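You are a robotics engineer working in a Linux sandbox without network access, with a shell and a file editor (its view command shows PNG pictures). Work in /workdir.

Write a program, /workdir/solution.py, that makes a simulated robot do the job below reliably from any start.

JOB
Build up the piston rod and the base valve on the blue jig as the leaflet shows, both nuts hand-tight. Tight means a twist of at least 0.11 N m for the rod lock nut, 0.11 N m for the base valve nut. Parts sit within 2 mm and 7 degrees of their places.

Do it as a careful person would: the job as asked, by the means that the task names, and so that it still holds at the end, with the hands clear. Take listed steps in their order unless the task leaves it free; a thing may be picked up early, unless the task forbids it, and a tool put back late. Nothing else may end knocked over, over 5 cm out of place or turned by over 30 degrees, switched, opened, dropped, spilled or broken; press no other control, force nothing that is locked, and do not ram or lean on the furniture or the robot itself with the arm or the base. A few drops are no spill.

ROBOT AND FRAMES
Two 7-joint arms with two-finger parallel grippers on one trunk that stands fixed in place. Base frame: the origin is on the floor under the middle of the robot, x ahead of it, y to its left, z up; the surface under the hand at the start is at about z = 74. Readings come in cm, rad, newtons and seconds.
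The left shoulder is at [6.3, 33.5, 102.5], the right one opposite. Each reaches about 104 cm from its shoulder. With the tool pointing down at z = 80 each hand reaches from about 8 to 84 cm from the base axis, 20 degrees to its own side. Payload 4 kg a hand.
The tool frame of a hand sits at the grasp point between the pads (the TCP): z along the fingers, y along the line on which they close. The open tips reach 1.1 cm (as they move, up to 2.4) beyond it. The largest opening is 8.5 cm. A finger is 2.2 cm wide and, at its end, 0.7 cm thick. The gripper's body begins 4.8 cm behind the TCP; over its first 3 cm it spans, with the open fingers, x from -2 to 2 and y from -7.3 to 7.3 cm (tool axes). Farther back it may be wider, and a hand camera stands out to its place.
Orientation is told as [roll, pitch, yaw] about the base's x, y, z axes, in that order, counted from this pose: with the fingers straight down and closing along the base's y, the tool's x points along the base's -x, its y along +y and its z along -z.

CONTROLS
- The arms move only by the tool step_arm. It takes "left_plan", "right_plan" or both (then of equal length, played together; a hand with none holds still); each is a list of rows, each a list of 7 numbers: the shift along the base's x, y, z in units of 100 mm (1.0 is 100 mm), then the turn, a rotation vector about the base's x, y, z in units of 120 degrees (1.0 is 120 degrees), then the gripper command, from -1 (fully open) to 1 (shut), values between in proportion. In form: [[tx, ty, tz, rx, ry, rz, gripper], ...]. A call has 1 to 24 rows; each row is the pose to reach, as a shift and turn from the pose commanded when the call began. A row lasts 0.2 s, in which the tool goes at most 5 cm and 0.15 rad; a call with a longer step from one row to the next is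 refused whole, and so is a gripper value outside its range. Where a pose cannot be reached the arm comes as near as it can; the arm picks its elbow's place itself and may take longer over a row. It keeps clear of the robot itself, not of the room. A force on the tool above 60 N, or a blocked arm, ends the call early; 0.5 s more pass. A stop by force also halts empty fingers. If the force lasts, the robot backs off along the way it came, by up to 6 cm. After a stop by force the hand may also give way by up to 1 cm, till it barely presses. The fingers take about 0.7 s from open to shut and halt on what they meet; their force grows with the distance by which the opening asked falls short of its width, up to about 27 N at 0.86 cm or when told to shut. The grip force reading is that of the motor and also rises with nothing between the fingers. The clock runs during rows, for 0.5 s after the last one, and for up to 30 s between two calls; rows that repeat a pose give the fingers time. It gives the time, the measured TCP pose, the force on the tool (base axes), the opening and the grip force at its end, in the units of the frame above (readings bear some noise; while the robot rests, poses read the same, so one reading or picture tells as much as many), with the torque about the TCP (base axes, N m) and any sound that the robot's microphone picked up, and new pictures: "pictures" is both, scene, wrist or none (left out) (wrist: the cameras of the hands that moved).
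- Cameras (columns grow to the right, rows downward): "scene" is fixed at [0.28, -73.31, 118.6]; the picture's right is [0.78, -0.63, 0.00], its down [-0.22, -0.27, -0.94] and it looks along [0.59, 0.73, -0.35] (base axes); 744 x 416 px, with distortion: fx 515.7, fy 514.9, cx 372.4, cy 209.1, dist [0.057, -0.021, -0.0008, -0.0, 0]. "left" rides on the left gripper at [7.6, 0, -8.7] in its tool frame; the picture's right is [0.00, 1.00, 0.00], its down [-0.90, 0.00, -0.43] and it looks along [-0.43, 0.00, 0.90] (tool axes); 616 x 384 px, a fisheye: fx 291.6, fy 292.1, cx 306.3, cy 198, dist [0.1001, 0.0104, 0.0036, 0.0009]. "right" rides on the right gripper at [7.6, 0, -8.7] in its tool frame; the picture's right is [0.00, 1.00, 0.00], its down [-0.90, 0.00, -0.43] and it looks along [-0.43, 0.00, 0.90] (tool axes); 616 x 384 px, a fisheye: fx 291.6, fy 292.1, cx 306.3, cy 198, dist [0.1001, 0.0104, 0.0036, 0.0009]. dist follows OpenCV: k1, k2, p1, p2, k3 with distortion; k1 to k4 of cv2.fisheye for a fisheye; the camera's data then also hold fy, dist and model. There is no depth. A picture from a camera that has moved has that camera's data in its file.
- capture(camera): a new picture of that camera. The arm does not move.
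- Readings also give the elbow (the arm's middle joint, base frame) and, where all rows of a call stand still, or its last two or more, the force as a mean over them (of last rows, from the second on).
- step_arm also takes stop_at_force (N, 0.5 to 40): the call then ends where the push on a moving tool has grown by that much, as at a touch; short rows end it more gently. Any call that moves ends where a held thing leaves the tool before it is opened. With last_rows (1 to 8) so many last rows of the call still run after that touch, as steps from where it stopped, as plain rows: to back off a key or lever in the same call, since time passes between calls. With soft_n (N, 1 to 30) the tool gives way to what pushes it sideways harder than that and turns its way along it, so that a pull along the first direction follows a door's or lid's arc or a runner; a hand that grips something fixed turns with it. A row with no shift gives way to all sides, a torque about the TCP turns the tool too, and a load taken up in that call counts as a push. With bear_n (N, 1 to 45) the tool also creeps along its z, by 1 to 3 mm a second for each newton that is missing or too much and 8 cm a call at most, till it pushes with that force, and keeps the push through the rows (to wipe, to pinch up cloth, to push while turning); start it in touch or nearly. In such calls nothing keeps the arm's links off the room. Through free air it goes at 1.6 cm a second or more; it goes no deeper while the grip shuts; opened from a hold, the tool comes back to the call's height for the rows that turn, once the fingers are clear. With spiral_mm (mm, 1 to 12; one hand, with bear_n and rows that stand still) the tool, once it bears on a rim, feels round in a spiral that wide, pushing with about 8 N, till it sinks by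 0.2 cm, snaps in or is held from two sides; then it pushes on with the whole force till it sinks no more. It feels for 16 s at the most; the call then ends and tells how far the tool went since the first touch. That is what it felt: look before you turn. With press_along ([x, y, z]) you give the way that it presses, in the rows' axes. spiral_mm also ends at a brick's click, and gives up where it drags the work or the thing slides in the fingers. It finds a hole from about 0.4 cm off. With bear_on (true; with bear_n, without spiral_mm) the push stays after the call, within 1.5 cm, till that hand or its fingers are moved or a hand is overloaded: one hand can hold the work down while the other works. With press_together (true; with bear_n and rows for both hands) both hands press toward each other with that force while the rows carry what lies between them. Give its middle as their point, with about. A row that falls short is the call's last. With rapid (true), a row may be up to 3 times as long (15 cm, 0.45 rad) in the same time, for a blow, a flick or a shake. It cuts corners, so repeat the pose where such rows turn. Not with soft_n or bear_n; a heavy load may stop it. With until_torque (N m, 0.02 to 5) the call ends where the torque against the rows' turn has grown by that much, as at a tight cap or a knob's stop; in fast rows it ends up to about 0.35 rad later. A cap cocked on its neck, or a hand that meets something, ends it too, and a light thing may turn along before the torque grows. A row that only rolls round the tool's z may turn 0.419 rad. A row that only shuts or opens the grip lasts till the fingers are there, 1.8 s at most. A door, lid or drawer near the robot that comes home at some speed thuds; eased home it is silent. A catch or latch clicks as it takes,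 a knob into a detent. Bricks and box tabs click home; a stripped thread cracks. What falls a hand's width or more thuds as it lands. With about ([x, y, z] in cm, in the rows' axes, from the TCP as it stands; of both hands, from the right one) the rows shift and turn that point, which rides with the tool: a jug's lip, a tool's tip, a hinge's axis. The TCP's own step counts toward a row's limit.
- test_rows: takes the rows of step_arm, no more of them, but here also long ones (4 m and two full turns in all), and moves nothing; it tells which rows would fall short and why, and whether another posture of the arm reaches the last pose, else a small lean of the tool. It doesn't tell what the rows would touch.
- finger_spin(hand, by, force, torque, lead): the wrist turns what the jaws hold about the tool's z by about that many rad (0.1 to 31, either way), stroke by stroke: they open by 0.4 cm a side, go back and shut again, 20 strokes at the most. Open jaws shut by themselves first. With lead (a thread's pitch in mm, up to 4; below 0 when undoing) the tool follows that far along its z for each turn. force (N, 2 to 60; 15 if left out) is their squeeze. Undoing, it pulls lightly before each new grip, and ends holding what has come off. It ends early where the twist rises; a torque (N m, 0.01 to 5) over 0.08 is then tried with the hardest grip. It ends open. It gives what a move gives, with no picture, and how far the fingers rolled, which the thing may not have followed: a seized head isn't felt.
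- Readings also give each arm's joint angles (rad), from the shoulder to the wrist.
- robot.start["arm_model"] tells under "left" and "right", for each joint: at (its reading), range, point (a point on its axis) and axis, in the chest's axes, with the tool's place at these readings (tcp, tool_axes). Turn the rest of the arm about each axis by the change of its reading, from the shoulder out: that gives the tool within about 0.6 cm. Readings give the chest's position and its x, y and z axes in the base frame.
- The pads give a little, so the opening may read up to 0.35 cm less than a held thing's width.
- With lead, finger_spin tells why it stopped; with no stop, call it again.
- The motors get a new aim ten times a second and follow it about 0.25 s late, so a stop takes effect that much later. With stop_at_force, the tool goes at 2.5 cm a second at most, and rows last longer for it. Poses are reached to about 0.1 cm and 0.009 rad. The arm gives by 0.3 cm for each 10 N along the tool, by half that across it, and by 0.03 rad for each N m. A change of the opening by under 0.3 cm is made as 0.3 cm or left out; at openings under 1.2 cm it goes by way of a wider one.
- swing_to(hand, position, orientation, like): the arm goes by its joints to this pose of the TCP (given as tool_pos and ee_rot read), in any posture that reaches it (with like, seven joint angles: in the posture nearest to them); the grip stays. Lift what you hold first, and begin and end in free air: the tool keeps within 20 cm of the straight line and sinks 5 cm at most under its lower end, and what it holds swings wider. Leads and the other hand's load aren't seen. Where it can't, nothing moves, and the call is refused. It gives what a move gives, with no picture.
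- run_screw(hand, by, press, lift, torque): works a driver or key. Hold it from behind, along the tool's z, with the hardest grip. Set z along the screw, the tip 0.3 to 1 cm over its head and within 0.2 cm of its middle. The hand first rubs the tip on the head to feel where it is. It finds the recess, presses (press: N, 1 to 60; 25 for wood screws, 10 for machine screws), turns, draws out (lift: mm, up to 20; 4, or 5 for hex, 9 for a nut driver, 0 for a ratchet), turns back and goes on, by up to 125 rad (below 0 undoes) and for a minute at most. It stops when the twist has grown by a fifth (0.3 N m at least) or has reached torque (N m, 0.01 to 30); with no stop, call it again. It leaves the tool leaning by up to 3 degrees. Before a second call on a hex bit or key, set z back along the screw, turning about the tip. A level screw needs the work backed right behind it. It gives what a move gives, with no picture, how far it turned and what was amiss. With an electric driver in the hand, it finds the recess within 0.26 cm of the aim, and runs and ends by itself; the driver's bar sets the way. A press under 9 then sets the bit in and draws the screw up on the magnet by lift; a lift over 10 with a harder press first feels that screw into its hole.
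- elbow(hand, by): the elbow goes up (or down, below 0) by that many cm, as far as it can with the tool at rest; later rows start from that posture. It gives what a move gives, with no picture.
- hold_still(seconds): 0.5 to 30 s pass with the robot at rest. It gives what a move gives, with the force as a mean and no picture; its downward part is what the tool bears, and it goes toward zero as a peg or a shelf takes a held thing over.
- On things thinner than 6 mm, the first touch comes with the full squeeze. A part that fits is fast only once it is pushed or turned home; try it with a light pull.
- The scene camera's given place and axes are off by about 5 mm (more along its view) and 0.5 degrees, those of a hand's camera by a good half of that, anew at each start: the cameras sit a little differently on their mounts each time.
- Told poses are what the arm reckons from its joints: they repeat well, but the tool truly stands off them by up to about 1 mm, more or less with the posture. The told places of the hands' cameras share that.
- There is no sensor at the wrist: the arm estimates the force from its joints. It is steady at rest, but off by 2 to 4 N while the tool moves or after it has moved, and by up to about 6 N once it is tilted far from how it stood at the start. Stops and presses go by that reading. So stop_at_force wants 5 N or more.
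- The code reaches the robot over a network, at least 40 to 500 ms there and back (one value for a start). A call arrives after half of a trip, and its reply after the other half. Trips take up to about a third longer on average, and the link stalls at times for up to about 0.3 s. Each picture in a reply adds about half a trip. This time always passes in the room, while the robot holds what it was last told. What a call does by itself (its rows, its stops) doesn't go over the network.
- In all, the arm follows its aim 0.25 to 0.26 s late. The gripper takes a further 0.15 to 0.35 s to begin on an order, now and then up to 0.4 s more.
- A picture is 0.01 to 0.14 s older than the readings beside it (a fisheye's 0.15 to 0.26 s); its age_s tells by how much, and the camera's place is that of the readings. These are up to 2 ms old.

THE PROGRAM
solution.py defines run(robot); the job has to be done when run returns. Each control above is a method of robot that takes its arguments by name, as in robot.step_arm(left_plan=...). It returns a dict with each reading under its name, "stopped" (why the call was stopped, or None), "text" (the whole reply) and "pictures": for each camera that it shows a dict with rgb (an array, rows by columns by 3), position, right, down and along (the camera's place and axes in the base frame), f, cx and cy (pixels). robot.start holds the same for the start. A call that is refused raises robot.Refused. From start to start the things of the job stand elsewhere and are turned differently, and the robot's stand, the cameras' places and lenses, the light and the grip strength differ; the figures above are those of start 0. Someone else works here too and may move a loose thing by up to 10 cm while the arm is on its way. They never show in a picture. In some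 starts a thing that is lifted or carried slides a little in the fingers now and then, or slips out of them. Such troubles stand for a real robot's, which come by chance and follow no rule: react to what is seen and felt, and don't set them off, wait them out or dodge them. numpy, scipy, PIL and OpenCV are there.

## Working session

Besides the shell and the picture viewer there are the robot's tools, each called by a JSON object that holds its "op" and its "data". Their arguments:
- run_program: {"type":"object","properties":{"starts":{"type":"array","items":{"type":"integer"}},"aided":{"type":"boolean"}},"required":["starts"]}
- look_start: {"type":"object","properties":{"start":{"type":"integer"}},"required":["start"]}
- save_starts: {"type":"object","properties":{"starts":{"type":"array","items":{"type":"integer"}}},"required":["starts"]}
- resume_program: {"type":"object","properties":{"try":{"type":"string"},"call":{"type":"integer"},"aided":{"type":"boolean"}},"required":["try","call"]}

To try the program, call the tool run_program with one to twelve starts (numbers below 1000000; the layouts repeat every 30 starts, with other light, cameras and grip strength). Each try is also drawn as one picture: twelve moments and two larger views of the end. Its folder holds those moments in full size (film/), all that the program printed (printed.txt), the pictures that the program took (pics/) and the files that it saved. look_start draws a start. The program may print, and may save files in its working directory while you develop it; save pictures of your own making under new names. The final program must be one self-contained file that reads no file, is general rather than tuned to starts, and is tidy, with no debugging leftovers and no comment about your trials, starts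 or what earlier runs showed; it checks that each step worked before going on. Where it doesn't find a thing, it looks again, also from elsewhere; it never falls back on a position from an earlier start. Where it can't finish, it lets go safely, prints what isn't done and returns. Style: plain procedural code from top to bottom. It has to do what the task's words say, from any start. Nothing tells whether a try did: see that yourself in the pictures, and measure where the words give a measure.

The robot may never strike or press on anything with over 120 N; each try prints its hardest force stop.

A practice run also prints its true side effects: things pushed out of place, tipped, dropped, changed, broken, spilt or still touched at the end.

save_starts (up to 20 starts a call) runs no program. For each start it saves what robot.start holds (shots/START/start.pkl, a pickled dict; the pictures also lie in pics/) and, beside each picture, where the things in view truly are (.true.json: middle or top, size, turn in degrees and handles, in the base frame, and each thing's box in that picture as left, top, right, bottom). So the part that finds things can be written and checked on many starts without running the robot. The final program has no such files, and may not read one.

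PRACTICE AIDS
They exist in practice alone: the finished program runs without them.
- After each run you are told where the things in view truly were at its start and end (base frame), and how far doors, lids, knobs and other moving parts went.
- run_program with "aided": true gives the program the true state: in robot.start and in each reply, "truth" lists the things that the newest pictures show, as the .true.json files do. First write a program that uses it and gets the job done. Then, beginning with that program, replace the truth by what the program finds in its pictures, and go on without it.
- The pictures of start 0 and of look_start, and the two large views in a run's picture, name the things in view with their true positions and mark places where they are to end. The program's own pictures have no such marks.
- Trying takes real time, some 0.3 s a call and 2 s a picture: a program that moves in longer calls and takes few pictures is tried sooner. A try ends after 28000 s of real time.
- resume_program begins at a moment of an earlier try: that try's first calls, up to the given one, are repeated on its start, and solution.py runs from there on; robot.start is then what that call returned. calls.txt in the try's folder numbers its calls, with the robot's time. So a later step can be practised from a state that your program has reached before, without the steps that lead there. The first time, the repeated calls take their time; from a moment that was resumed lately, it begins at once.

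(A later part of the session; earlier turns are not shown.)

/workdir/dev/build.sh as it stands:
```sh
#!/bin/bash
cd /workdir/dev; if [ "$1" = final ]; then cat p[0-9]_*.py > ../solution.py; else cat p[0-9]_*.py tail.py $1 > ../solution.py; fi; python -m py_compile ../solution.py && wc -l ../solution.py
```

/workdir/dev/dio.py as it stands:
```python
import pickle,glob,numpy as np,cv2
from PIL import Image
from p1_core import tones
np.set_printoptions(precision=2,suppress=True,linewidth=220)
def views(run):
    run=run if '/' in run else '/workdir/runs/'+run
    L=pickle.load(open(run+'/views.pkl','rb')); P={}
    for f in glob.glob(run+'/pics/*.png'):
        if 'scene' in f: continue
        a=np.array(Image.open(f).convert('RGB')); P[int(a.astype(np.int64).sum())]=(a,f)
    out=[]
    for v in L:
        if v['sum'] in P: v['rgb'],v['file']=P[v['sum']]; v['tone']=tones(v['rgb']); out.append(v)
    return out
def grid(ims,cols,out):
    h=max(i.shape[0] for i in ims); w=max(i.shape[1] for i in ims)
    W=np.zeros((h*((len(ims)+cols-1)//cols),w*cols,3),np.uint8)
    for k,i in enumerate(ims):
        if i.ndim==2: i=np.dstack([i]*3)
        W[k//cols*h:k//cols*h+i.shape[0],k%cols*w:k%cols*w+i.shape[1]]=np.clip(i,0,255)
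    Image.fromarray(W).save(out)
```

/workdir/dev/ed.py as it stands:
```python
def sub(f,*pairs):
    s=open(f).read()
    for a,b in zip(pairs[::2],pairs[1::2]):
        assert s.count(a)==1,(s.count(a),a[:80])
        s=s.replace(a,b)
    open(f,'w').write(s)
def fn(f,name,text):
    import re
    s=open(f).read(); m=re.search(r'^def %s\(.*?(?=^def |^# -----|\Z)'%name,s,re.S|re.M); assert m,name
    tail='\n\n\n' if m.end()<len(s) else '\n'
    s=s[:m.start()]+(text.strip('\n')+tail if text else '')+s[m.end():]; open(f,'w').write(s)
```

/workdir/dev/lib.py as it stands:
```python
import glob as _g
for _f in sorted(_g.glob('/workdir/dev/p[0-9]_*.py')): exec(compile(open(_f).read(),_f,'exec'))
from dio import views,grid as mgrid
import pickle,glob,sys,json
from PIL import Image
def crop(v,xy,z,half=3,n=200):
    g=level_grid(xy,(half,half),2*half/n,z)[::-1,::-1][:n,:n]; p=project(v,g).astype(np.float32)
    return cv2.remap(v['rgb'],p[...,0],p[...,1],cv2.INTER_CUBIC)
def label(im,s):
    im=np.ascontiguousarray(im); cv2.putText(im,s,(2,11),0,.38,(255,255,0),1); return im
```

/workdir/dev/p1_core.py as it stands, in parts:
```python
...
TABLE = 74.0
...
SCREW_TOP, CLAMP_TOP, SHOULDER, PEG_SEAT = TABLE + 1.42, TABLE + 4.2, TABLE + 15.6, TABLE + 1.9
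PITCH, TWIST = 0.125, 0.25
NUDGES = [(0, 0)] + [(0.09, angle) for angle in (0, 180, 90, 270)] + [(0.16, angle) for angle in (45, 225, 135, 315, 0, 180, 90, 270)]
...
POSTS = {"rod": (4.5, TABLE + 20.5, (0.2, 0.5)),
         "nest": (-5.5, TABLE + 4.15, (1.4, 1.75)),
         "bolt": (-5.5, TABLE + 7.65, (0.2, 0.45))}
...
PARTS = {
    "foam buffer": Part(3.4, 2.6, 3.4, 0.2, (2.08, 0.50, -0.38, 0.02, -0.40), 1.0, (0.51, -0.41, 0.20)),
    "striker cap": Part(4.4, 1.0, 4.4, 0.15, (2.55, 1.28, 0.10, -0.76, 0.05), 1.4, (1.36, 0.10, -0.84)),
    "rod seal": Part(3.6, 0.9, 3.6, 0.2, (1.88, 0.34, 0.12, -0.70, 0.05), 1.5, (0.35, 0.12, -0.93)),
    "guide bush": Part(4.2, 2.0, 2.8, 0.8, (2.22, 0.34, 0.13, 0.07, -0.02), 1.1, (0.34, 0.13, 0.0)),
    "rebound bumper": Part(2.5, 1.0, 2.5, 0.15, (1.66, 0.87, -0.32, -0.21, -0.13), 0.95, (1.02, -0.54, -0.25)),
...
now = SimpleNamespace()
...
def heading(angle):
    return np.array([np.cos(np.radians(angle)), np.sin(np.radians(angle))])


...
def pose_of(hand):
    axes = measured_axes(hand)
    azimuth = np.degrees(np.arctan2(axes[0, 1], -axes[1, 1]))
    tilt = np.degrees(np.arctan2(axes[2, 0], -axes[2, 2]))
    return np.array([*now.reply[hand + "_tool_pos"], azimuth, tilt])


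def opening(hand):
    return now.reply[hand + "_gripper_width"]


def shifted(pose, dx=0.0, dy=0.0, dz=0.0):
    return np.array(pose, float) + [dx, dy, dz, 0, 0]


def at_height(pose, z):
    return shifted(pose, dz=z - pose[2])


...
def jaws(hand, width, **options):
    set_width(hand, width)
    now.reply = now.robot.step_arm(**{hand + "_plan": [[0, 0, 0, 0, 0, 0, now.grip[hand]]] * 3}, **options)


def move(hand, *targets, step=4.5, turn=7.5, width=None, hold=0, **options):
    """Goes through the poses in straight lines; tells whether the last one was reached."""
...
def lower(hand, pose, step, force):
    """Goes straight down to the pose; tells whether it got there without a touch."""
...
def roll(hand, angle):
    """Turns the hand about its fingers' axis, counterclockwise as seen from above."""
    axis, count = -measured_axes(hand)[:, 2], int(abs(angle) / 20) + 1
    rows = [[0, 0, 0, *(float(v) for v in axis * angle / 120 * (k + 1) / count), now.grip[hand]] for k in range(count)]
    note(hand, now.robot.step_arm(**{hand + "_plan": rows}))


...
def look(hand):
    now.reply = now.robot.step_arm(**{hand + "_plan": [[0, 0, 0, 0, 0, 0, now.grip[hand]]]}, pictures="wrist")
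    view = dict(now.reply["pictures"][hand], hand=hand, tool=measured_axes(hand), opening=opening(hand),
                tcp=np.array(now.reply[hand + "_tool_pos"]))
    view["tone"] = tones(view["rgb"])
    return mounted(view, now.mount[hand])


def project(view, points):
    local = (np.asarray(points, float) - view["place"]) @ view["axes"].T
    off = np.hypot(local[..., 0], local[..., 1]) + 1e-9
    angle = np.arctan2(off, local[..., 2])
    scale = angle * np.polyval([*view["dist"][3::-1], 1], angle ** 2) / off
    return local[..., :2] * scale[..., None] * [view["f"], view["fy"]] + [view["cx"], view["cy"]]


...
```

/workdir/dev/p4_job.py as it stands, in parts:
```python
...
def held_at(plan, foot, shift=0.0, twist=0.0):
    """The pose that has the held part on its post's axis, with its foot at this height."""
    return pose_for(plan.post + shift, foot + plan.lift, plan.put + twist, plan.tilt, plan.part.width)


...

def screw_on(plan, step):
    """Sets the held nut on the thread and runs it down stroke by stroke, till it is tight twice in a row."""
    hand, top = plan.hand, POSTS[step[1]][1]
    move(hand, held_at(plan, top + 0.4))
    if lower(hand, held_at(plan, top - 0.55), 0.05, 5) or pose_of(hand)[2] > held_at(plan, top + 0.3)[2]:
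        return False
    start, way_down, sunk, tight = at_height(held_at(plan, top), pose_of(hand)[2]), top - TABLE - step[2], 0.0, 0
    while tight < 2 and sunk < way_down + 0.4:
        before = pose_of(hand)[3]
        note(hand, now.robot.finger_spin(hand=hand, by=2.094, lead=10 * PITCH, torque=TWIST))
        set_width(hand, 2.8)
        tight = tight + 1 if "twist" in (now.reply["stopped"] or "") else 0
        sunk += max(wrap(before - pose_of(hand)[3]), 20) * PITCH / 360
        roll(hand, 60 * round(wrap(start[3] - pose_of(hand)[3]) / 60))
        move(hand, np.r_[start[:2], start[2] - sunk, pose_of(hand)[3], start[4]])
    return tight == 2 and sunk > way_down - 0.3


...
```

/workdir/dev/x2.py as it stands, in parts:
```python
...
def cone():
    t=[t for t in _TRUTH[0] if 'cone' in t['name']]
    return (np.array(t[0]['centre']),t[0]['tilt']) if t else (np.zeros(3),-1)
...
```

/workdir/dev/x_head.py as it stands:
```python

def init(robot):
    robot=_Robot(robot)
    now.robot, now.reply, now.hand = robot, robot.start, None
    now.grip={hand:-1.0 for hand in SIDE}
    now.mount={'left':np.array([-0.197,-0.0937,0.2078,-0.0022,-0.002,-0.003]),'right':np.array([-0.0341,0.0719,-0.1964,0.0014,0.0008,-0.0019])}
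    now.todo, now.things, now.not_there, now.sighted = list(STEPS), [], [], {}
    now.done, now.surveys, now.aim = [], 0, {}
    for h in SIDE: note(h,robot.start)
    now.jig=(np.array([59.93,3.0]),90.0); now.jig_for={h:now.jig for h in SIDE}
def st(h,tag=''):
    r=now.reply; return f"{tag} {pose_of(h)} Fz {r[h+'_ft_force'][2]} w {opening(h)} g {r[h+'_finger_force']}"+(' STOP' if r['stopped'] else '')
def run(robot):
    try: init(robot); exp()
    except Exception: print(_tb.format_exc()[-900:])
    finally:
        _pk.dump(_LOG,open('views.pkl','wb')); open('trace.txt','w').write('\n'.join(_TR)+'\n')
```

{"op": "resume_program", "data": {"try": "026_start252", "call": 547, "aided": true}}

```text
start 252: the program ran to its end; ended at 1325 s after 104 calls; force stops 0; side effects: none; picture: runs/027_start252/film.png
truly, at the start (base frame, cm): foam buffer middle [48.4, 11.4, 75.3], turned -83.0 degrees; striker cap middle [40.3, 36.4, 74.5], turned -41.0 degrees; rod seal middle [86.5, 26.0, 74.4], turned 112.0 degrees; guide bush middle [59.4, 17.3, 75.0], turned 170.0 degrees; rebound bumper middle [88.9, 18.6, 74.5], turned 33.0 degrees; top-out spring middle [53.8, 3.6, 75.3], turned 147.0 degrees; spring collar middle [67.2, 26.0, 74.4], turned 19.0 degrees; stop plate middle [63.4, -23.3, 76.1], turned -111.0 degrees; large valve disc middle [72.7, -14.9, 76.0], turned -111.0 degrees; banded piston middle [50.0, -5.9, 74.7], turned 140.0 degrees; large valve disc middle [70.6, -20.1, 76.0], turned -111.0 degrees; spacer sleeve middle [46.9, 3.3, 74.5], turned 3.0 degrees; valve body middle [70.9, -4.3, 74.5], turned -62.0 degrees; large valve disc middle [68.6, -25.3, 76.0], turned -111.0 degrees; cone spring middle [52.9, -24.2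, 74.6], turned 20.0 degrees; valve bolt middle [55.8, -12.5, 76.1], turned 134.0 degrees
truly, at the end (base frame, cm): foam buffer middle [60.0, 7.5, 79.5], turned -97.0 degrees; striker cap middle [60.0, 7.5, 81.3], turned -74.0 degrees; rod seal middle [60.0, 7.5, 82.2], turned 94.0 degrees; guide bush middle [60.0, 7.5, 83.7], turned -167.0 degrees; rebound bumper middle [60.0, 7.5, 85.2], turned 14.0 degrees; top-out spring middle [60.0, 7.6, 86.9], turned 176.0 degrees; spring collar middle [60.0, 7.5, 88.6], turned 20.0 degrees; stop plate middle [60.0, 7.5, 89.9], turned -89.0 degrees; large valve disc middle [72.7, -14.9, 76.0], turned -111.0 degrees; banded piston middle [60.0, 7.5, 91.4], turned 175.0 degrees; spacer sleeve middle [60.0, 7.6, 93.2], turned -26.0 degrees; valve body middle [70.9, -4.3, 74.5], turned -62.0 degrees; large valve disc middle [59.9, 7.5, 92.3], turned -91.0 degrees; cone spring middle [52.9, -24.2, 74.6], turned 20.0 degrees; valve bolt middle [55.8, -12.5, 76.1], turned 134.0 degrees; rod lock nut middle [60.0, 7.5, 94.3], turned 50.0 degrees
```

```bash
cd /workdir; cat runs/027_start252/o1.txt
```

```text
start [ 60.12   7.43  96.47 -30.    -0.11] corner -0.0
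 -33/0.28/1.68 -36/0.42/1.68 -39/0.43/1.68 -42/0.33/1.68 -45/0.33/1.68 -48/0.18/1.68 -51/0.24/1.68 -54/0.30/1.68 -57/0.34/1.68 -60/0.39/1.68 -63/0.45/1.68 -66/0.36/1.68 -69/0.30/1.68 -72/0.26/1.68 -75/0.39/1.68 -78/0.35/1.68 -81/0.55/1.68 -84/0.56/1.68 -87/0.54/1.68 -90/0.49/1.72 -93/0.59/1.72 -96/0.65/1.72 -99/0.59/1.76 -102/0.52/1.79 -105/0.46/1.83 -108/0.54/1.83 -111/0.57/1.87 -113/0.56/1.91 -117/0.50/1.91 -120/0.53/1.91 -123/0.45/1.95 -126/0.34/1.95 -129/0.32/1.95 -132/0.27/1.95 -135/0.35/1.95 -138/0.28/1.91 -141/0.07/1.91 -144/0.20/1.87 -147/0.20/1.83 -150/0.24/1.79 -153/0.23/1.76 -156/0.32/1.72 -159/0.52/1.72 -162/0.48/1.76
open T 0.28
corner -8.4
spin f60 t0.18 from -8 to -38 w 3.04 fingers rolled: 1.047 strokes: 2 corner -9.0
spin f60 t0.18 from -9 to -38 w 3.04 fingers rolled: 1.047 strokes: 2 corner -8.3
spin f15 t0.18 from -8 to -39 w 3.04 fingers rolled: 1.047 strokes: 2 corner -8.9
spin f60 t0.22 from -9 to -39 w 3.04 fingers rolled: 1.047 strokes: 2 corner -10.3
spin f60 t0.25 from -10 to -70 w 2.96 fingers rolled: 1.047 strokes: 1 corner -10.6
T0 0.19 -12/0.33/1.95 -14/0.34/1.95 -15/0.32/1.95 -16/0.25/1.95 -18/0.25/1.95 -20/0.38/1.91 -21/0.42/1.91 -22/0.47/1.91 -24/0.39/1.91 -26/0.38/1.87 -27/0.34/1.87 -29/0.28/1.87 -30/0.24/1.83 -32/0.29/1.83 -33/0.40/1.79 -35/0.49/1.79 -36/0.41/1.76 -38/0.36/1.72 -39/0.56/1.72 -40/0.55/1.68
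open T 0.43 corner -10.2
```

```bash
cd /workdir/dev
cat > /tmp/ed1.py <<'E'
from ed import *
fn('p4_job.py','screw_on','''
def run_down(hand, start):
    """Turns the nut stroke by stroke till it forces the shut jaws apart, which takes 0.2 N m or more; gives its way down."""
    for stroke in range(1, 30):
        sunk = stroke * PITCH / 3
        jaws(hand, 0)
        move(hand, shifted(start, dz=-sunk))
        for _ in range(3):
            roll(hand, -40)
            if opening(hand) > NUT_FLATS + 0.1:
                return sunk
            if opening(hand) < NUT_FLATS - 0.3:
                return 0.0
        jaws(hand, NUT_FLATS + 1)
        roll(hand, 120)
    return 0.0


def screw_on(plan, step):
    """Sets the held nut on the thread and runs it down; tells whether it came tight on its seat."""
    hand, top = plan.hand, POSTS[step[1]][1]
    move(hand, held_at(plan, top + 0.4))
    if lower(hand, held_at(plan, top - 0.55), 0.05, 5) or pose_of(hand)[2] > held_at(plan, top + 0.3)[2]:
        return False
    return run_down(hand, at_height(held_at(plan, top), pose_of(hand)[2])) > top - TABLE - step[2] - 0.3
''')
sub('p1_core.py','PITCH, TWIST = 0.125, 0.25','PITCH, NUT_FLATS = 0.125, 1.7')
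E
PYTHONPATH=. python /tmp/ed1.py; cat > x6.py <<'E'
def exp():
    h='left' if pose_of('left')[2]<100 else 'right'; now.mount[h]=np.zeros(6); out=[]; T=lambda: now.reply[h+'_wrist_torque'][2]
    p=pose_of(h); now.grip[h]=1.0; _r=roll
    def r2(hand,a):
        _r(hand,a); out.append(f"{pose_of(h)[3]:.0f}/{T():.2f}/{opening(h):.2f}"+('\n'+str(pose_of(h)[:3])+str(now.reply[h+'_ft_force']) if a>0 else ''))
    globals()['roll']=r2
    out.append(f'sunk {run_down(h,p)}\n')
    for k in range(12): roll(h,-8)
    jaws(h,2.8); move(h,shifted(pose_of(h),dz=3)); look(h)
    open('o1.txt','w').write(' '.join(out)+'\n')
E
cat x_head.py x6.py > /tmp/x.py; ./build.sh /tmp/x.py; grep -A1 ">screw_on" ../runs/026_start251/trace.txt | cut -c1-140
```

```text
1069 ../solution.py
 462  959.3  >screw_on (<rod lock nut [72.08 24.07] left t3 22/-20 post [69.87  7.56]>,(rod lock nut,rod,19.70))
 464  963.4   lower! left want [ 69.83   7.57  96.65 -20.13   3.  ] at [ 69.82   7.54  97.1  -20.09   2.98] F [-0.7, -1.8, 1.3] w 1.68 g 40.
--
 682 1526.7  >screw_on (<base valve nut [ 62.19 -32.49] right t0 22/-0 post [70.  -2.5]>,(base valve nut,bolt,6.90))
 684 1531.9   lower! right want [70.   -2.5  83.69 -0.13  0.  ] at [69.99 -2.46 84.26 -0.03  0.11] F [1.3, 2.1, 0.5] w 1.68 g 38.8 stopped i
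```

{"op": "resume_program", "data": {"try": "026_start251", "call": 464, "aided": true}}

```text
start 251: the program ran to its end; ended at 1194 s after 139 calls; force stops 0; side effects: none; picture: runs/028_start251/film.png
truly, at the start (base frame, cm): foam buffer middle [72.7, 39.1, 75.3], turned -139.0 degrees; striker cap middle [61.5, 20.0, 74.5], turned -8.0 degrees; rod seal middle [82.0, 34.6, 74.4], turned 42.0 degrees; guide bush middle [50.6, 22.1, 75.0], turned -120.0 degrees; rebound bumper middle [75.3, 22.5, 74.5], turned -3.0 degrees; top-out spring middle [75.5, 47.7, 75.3], turned -173.0 degrees; spring collar middle [55.4, -2.4, 74.4], turned -59.0 degrees; stop plate middle [67.8, -28.5, 76.1], turned -98.0 degrees; small valve disc middle [69.4, -17.4, 76.0], turned -98.0 degrees; large valve disc middle [75.0, -18.2, 76.0], turned -98.0 degrees; banded piston middle [58.2, -10.5, 74.7], turned 34.0 degrees; large valve disc middle [74.2, -23.7, 76.0], turned -98.0 degrees; small valve disc middle [68.6, -22.9, 76.0], turned -98.0 degrees; spacer sleeve middle [82.8, -9.7, 74.5], turned 17.0 degrees; valve body middle [53.4, -20.8, 74.5], turned -162.0 degrees; large valve disc middle [73.4, -29.3, 76.0], turned -98.0 degrees
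truly, at the end (base frame, cm): foam buffer middle [70.0, 7.5, 79.5], turned -168.0 degrees; striker cap middle [69.9, 7.5, 81.3], turned -6.0 degrees; guide bush middle [70.0, 7.5, 83.7], turned -138.0 degrees; rebound bumper middle [70.0, 7.6, 85.2], turned -11.0 degrees; top-out spring middle [70.0, 7.6, 86.9], turned 146.0 degrees; spring collar middle [69.9, 7.5, 88.6], turned -37.0 degrees; small valve disc middle [69.9, 7.5, 92.6], turned -81.0 degrees; large valve disc middle [75.0, -18.2, 76.0], turned -98.0 degrees; banded piston middle [69.9, 7.5, 91.4], turned 29.0 degrees; large valve disc middle [70.0, 7.5, 92.3], turned -82.0 degrees; spacer sleeve middle [69.9, 7.5, 93.2], turned 38.0 degrees; valve body middle [53.4, -20.8, 74.5], turned -162.0 degrees; cone spring middle [55.9, -37.6, 74.6], turned 116.0 degrees; valve bolt middle [57.8, 11.3, 76.1], turned -56.0 degrees; rod lock nut middle [70.0, 7.5, 94.3], turned 165.0 degrees; base valve nut middle [62.2, -32.4, 74.5], turned -8.0 degrees
```

{"op": "resume_program", "data": {"try": "026_start251", "call": 684, "aided": true}}

```text
start 251: the program ran to its end; ended at 1770 s after 145 calls; force stops 0; side effects: none; picture: runs/029_start251/film.png
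truly, at the start (base frame, cm): foam buffer middle [72.7, 39.1, 75.3], turned -139.0 degrees; striker cap middle [61.5, 20.0, 74.5], turned -8.0 degrees; rod seal middle [82.0, 34.6, 74.4], turned 42.0 degrees; guide bush middle [50.6, 22.1, 75.0], turned -120.0 degrees; rebound bumper middle [75.3, 22.5, 74.5], turned -3.0 degrees; top-out spring middle [75.5, 47.7, 75.3], turned -173.0 degrees; spring collar middle [55.4, -2.4, 74.4], turned -59.0 degrees; stop plate middle [67.8, -28.5, 76.1], turned -98.0 degrees; small valve disc middle [69.4, -17.4, 76.0], turned -98.0 degrees; large valve disc middle [75.0, -18.2, 76.0], turned -98.0 degrees; banded piston middle [58.2, -10.5, 74.7], turned 34.0 degrees; large valve disc middle [74.2, -23.7, 76.0], turned -98.0 degrees; small valve disc middle [68.6, -22.9, 76.0], turned -98.0 degrees; spacer sleeve middle [82.8, -9.7, 74.5], turned 17.0 degrees; valve body middle [53.4, -20.8, 74.5], turned -162.0 degrees; large valve disc middle [73.4, -29.3, 76.0], turned -98.0 degrees
truly, at the end (base frame, cm): foam buffer middle [70.0, 7.5, 79.5], turned -168.0 degrees; striker cap middle [69.9, 7.5, 81.3], turned -6.0 degrees; rod seal middle [70.0, 7.5, 82.2], turned 22.0 degrees; guide bush middle [70.0, 7.5, 83.7], turned -138.0 degrees; rebound bumper middle [70.0, 7.6, 85.2], turned -11.0 degrees; top-out spring middle [70.0, 7.6, 86.9], turned 146.0 degrees; spring collar middle [69.9, 7.5, 88.6], turned -37.0 degrees; stop plate middle [70.0, 7.6, 89.9], turned -74.0 degrees; small valve disc middle [69.9, 7.5, 92.6], turned -77.0 degrees; large valve disc middle [70.0, -2.5, 79.6], turned -81.0 degrees; banded piston middle [69.9, 7.5, 91.4], turned 32.0 degrees; large valve disc middle [70.0, 7.5, 92.3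], turned -79.0 degrees; small valve disc middle [69.9, 7.5, 90.3], turned -73.0 degrees; spacer sleeve middle [69.9, 7.5, 93.2], turned 43.0 degrees; valve body middle [70.0, -2.5, 78.9], turned 172.0 degrees; large valve disc middle [70.0, 7.6, 90.6], turned -68.0 degrees
```

```bash
cd /workdir; for r in runs/028* runs/029*; do cat $r/o1.txt | sed -n '1,3p;16,40p'; grep -h heard $r/trace.txt; done
```

```text
-60/0.12/1.72 -100/0.20/1.72 -140/0.13/1.72 -20/0.00/2.72
[69.78  7.51 97.05][-0.8, -1.4, 1.0] -60/0.15/1.72 -100/0.07/1.72 -140/0.08/1.72 -20/0.02/2.72
[69.9   7.65 96.97][-1.4, 0.0, 1.3] -60/0.15/1.72 -100/0.07/1.72 -140/0.05/1.72 -20/0.08/2.72
[69.81  7.48 96.48][-1.1, 1.2, 0.0] -60/0.11/1.72 -100/0.05/1.72 -140/0.12/1.72 -20/0.12/2.72
[69.8   7.54 96.43][-2.1, 0.9, 0.5] -60/0.05/1.72 -100/0.11/1.72 -140/0.07/1.72 -20/0.14/2.72
[69.83  7.51 96.42][-1.4, -0.4, 0.1] -60/0.18/1.72 -100/0.45/1.76 -140/0.28/1.96 sunk 0.75
 -148/0.06/1.88 -157/-0.06/1.76 -163/0.53/1.76 -171/0.41/1.84 -180/0.41/1.92 172/0.49/1.96 164/0.25/1.96 156/0.35/1.92 148/0.04/1.88 146/0.00/1.84 145/-0.04/1.84 145/-0.06/1.84
-40/-0.15/1.68 -80/-0.04/1.68 -120/-0.04/1.68 -0/-0.24/2.72
[69.96 -2.51 84.07][2.3, 0.7, -1.9] -40/-0.18/1.68 -80/0.01/1.68 -120/-0.02/1.68 0/-0.15/2.72
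[70.01 -2.48 84.08][2.1, 2.0, -0.7] -40/-0.21/1.68 -80/0.03/1.68 -120/-0.05/1.68 -0/-0.02/2.72
[70.   -2.54 83.58][0.9, 0.6, -2.1] -40/-0.08/1.68 -80/0.01/1.68 -120/-0.08/1.68 0/-0.01/2.72
[70.02 -2.54 83.37][1.3, 0.2, -0.7] -40/0.08/1.68 -80/-0.08/1.68 -120/-0.04/1.68 0/0.14/2.72
[69.98 -2.46 83.5 ][1.5, -0.1, -1.5] -40/-0.20/1.68 -80/-0.09/1.68 -120/0.01/1.68 -0/0.06/2.72
[70.06 -2.57 83.41][2.7, 0.6, -0.7] -39/0.27/1.72 -80/0.27/1.96 sunk 0.7916666666666666
 -88/-0.10/1.92 -96/0.05/1.68 -104/-0.08/1.68 -111/0.16/1.68 -119/0.37/1.76 -127/0.26/1.88 -135/0.26/1.92 -144/0.07/1.96 -151/0.13/1.92 -160/0.08/1.72 -165/0.12/1.72 -166/0.07/1.72
```

```bash
cd /workdir; cat > dev/an.py <<'E'
import sys,re,glob,numpy as np
for d in sorted(glob.glob(f'/workdir/runs/{sys.argv[1]}_*')):
    L=open(d+'/trace.txt').read().split('\n'); out=[]; name=''; n=0; fs=[]
    for i,l in enumerate(L):
        m=re.search(r'>fit \(\((.*?),',l)
        if m: name=m[1].split()[-1][:6] if 'disc' not in m[1] else m[1][:5]
        m=re.search(r'offset_in_hand .*-> \[ *(\S+) +(\S+) *\]',l)
        if m and np.hypot(float(m[1]),float(m[2]))>.17: out.append(f'{name}:off({m[1]},{m[2]})')
        if 'lower!' in l: n+=1
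        if '>thread_on' in l or '>grasp' in l: n=0
        if 'grasp  ->' in l and (n or 'False' in l): out.append(f'{name}:grasp{n}'+('F' if 'False' in l else ''))
        m=re.search(r'ease_past .*>,(\S+?),.*-> (\w+)',l)
        if m:
            if n or m[2]=='False': out.append(f'{name}:{"sh" if m[1].startswith("89") else "tip"}{n}'+('F' if m[2]=='False' else ''))
            n=0
        if 'is_seated' in l and 'face_share' in L[i-1]: fs.append(L[i-1].split()[-1].lstrip('0'))
        if 'is_seated' in l and 'False' in l: out.append(f'{name}:UNSEATED')
        if 'move!' in l or 'REFUSED' in l: out.append(f'{name}:{"move!" if "move!" in l else "REF"}@{l.split()[0]}')
        if 'heard' in l: out.append(f'{name}:thud')
        if '>survey' in l: out.append('S')
    print(d[-3:],' '.join(out)[:700]); 
    if len(sys.argv)>2: print('    ',' '.join(fs))
E
python dev/an.py 026 1
```

```text
241 S bumper:off(0.11,0.13)
     .75 .81 .81 .79 .69 .71 .88 .29 .21 .35 .88 .33 .21 .81
242 S
     .77 .83 .81 .81 .71 .62 .88 .23 .21 .23 .71 .29 .21 .79
243 S S spring:thud spring:move!@690 spring:grasp0F spring:move!@700 spring:grasp0F spring:move!@710 spring:grasp0F spring:move!@721 spring:grasp0F spring:move!@732 spring:grasp0F spring:move!@742 spring:grasp0F spring:move!@753 spring:grasp0F spring:move!@763 spring:grasp0F spring:move!@773 spring:grasp0F spring:move!@784 spring:grasp0F spring:grasp0F S S S S S S S S S S S S S S S
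     .75 .29 .81 .79 .25 .71 .88 .35 .19 .50 .88 .67 .23 .81 .08 .85 1.00 .81
244 S cap:off(0.04,-0.17) collar:move!@225 collar:grasp0F large:move!@365 spring:grasp0F spring:thud S spring:grasp0F spring:thud S S S S S S S S S S S S S S
     .75 .60 .79 .79 .56 .67 .85 .83 .35 .25 .75 .44 .27 .85 .98 .29 1.00 .25
245 S spring:move!@610 spring:grasp0F spring:grasp0F spring:thud S spring:grasp0F spring:thud S S S S S S S S S S S S S S
     .77 .17 .79 .77 .17 .69 .88 .52 .27 .65 .88 .83 .75 .83 .60 .44 1.00 .81
246 S buffer:sh2 large:tip2 large:tip2 spring:grasp0F spring:thud S spring:grasp0F spring:grasp0F spring:thud S spring:grasp0F spring:thud S spring:grasp0F spring:grasp0F spring:thud S spring:grasp0F spring:thud S spring:grasp0F spring:thud S spring:move!@995 spring:grasp0F spring:thud S S S S S S S S S S S S
     .75 .79 .81 .79 .69 .71 .88 .33 .21 .29 .88 .25 .21 .90 .77 .48 1.00 .54
247 S buffer:sh2 cap:off(0.28,0.07) cap:sh1 seal:thud S large:thud large:move!@357 S S S S S S S S S S
     .75 .12 .81 .77 .71 .69 .85 .27 .15 .17 .44 .19 .15 .94
248 S buffer:off(0.07,0.16) buffer:sh2 cap:off(0.08,0.17) seal:sh2 bush:off(0.07,0.17) bumper:off(0.09,0.16) spring:grasp0F S piston:off(0.14,0.14) nut:off(0.08,0.19) spring:grasp0F spring:thud S S S S S S S S S S S S S S S
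     .73 .81 .69 .79 .67 .71 .85 .62 .25 .58 .85 .46 .25 .88 .65 .38 1.00 .81
249 S buffer:sh1 seal:sh2 collar:sh2 large:tip2 spring:grasp0F spring:thud S S S S S S S S S S S S S S S
     .75 .15 .71 .79 .69 .69 .88 .94 .75 .85 .88 .44 .33 .77 .60 .60 .96 .46
250 S buffer:sh2 bumper:sh2 piston:thud piston:move!@333 S S S S S S S S S S S S
     .73 .56 .75 .79 .10 .33 .85 .31 .23 .50
251 S spring:off(0.23,0.04)
     .77 .81 .81 .67 .69 .71 .85 .23 .21 .27 .62 .23 .15 .81 .90 .58 .96 .40 1.00 1.00
252 S cap:thud S spring:off(-0.25,-0.25) spring:sh2 S S S S S S S S S S S S
     .75 .19 .81 .79 .69 .58 .88 .25 .10 .19 .52 .19 .15 .79
```

```bash
cd /workdir; grep -B3 -A3 -E "move!" runs/026_start244/trace.txt | cut -c1-220 | head -16; cd dev; cat > e21.py <<'E'
from lib import *
ims=[]
for r in sys.argv[1:]:
    V=[v for v in views(r) if v['tag']=='fit']
    for v in V:
        n,post,seat=v['step']; xy=[x for k,x in v['sighted'].items() if k[1]==post][-1]
        c=[*xy,74+seat+PARTS[n].height]; p=project(v,c).astype(int); im=np.pad(v['rgb'],((60,60),(60,60),(0,0)))
        im=cv2.resize(im[p[1]:p[1]+120,p[0]:p[0]+120],None,fx=1.5,fy=1.5,interpolation=cv2.INTER_CUBIC)
        a=np.arange(0,360,20); q=(project(v,c+PARTS[n].ring*np.r_[heading(a),[0*a]].T)-p+60)*1.5
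        for x,y in q: cv2.circle(im,(int(x),int(y)),1,(255,0,255),-1)
        ims.append(label(im,f'{n[:12]} r{p[1]}'))
mgrid(ims,7,'/tmp/a.png')
E
python e21.py 026_start251
```

```text
 219  446.6   strangers_near (view,<name=spring collar xy=[48.78 26.12] foot=74.00 corner=None barred=()>) -> False
 219  446.6   >grasp (<spring collar [48.78 26.12] right t38 50/40 post [59.99 17.53]>)
 223  454.7    holds (<spring collar [48.78 26.12] right t38 50/40 post [59.99 17.53]>) -> True
 225  458.0    move! right want [48.39 25.65 82.06 50.   38.  ] at [48.36 25.67 82.13 49.82 37.99] F [1.0, -1.5, 1.1] w 1.77 stopped in row 3 (right hand): the held thing left the tool; the commanded pose is now the meas
 225  458.0    holds (<spring collar [48.78 26.12] right t38 50/40 post [59.99 17.53]>) -> False
 225  458.0   grasp  -> False
 226  460.1   choose ((<name=spring collar xy=[48.78 26.12] foot=74.00 corner=None barred=()>),(38,33,44,50),(spring collar,rod,14.25)) -> <spring collar [48.78 26.12] right t38 50/40 post None>
--
 358  710.1   part_centre (view,large disc,[55.44 13.66],96.21,0.60) -> [55.33 13.67]
 358  710.1  offset_in_hand (<large disc [ 69.27 -13.64] right t38 20/40 post [59.99 17.53]>) -> [-0.11  0.01]
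 359  712.1  >thread_on (<large disc [ 69.27 -13.64] right t38 20/40 post [60.1  17.52]>,(large disc,rod,18.20))
 365  720.9    move! right want [59.7  17.19 97.02 40.26 38.  ] at [59.6  17.13 96.5  39.98 37.59] F [-2.3, -2.1, -0.4] w 2.64 
 366  723.0   ease_past (<large disc [ 69.27 -13.64] right t38 20/40 post [60.17 17.58]>,94.50,92.85,False) -> True
 367  724.3  thread_on  -> True
 371  730.6   face_share (view,large disc,[59.99 17.53],92.20) -> 0.44
```

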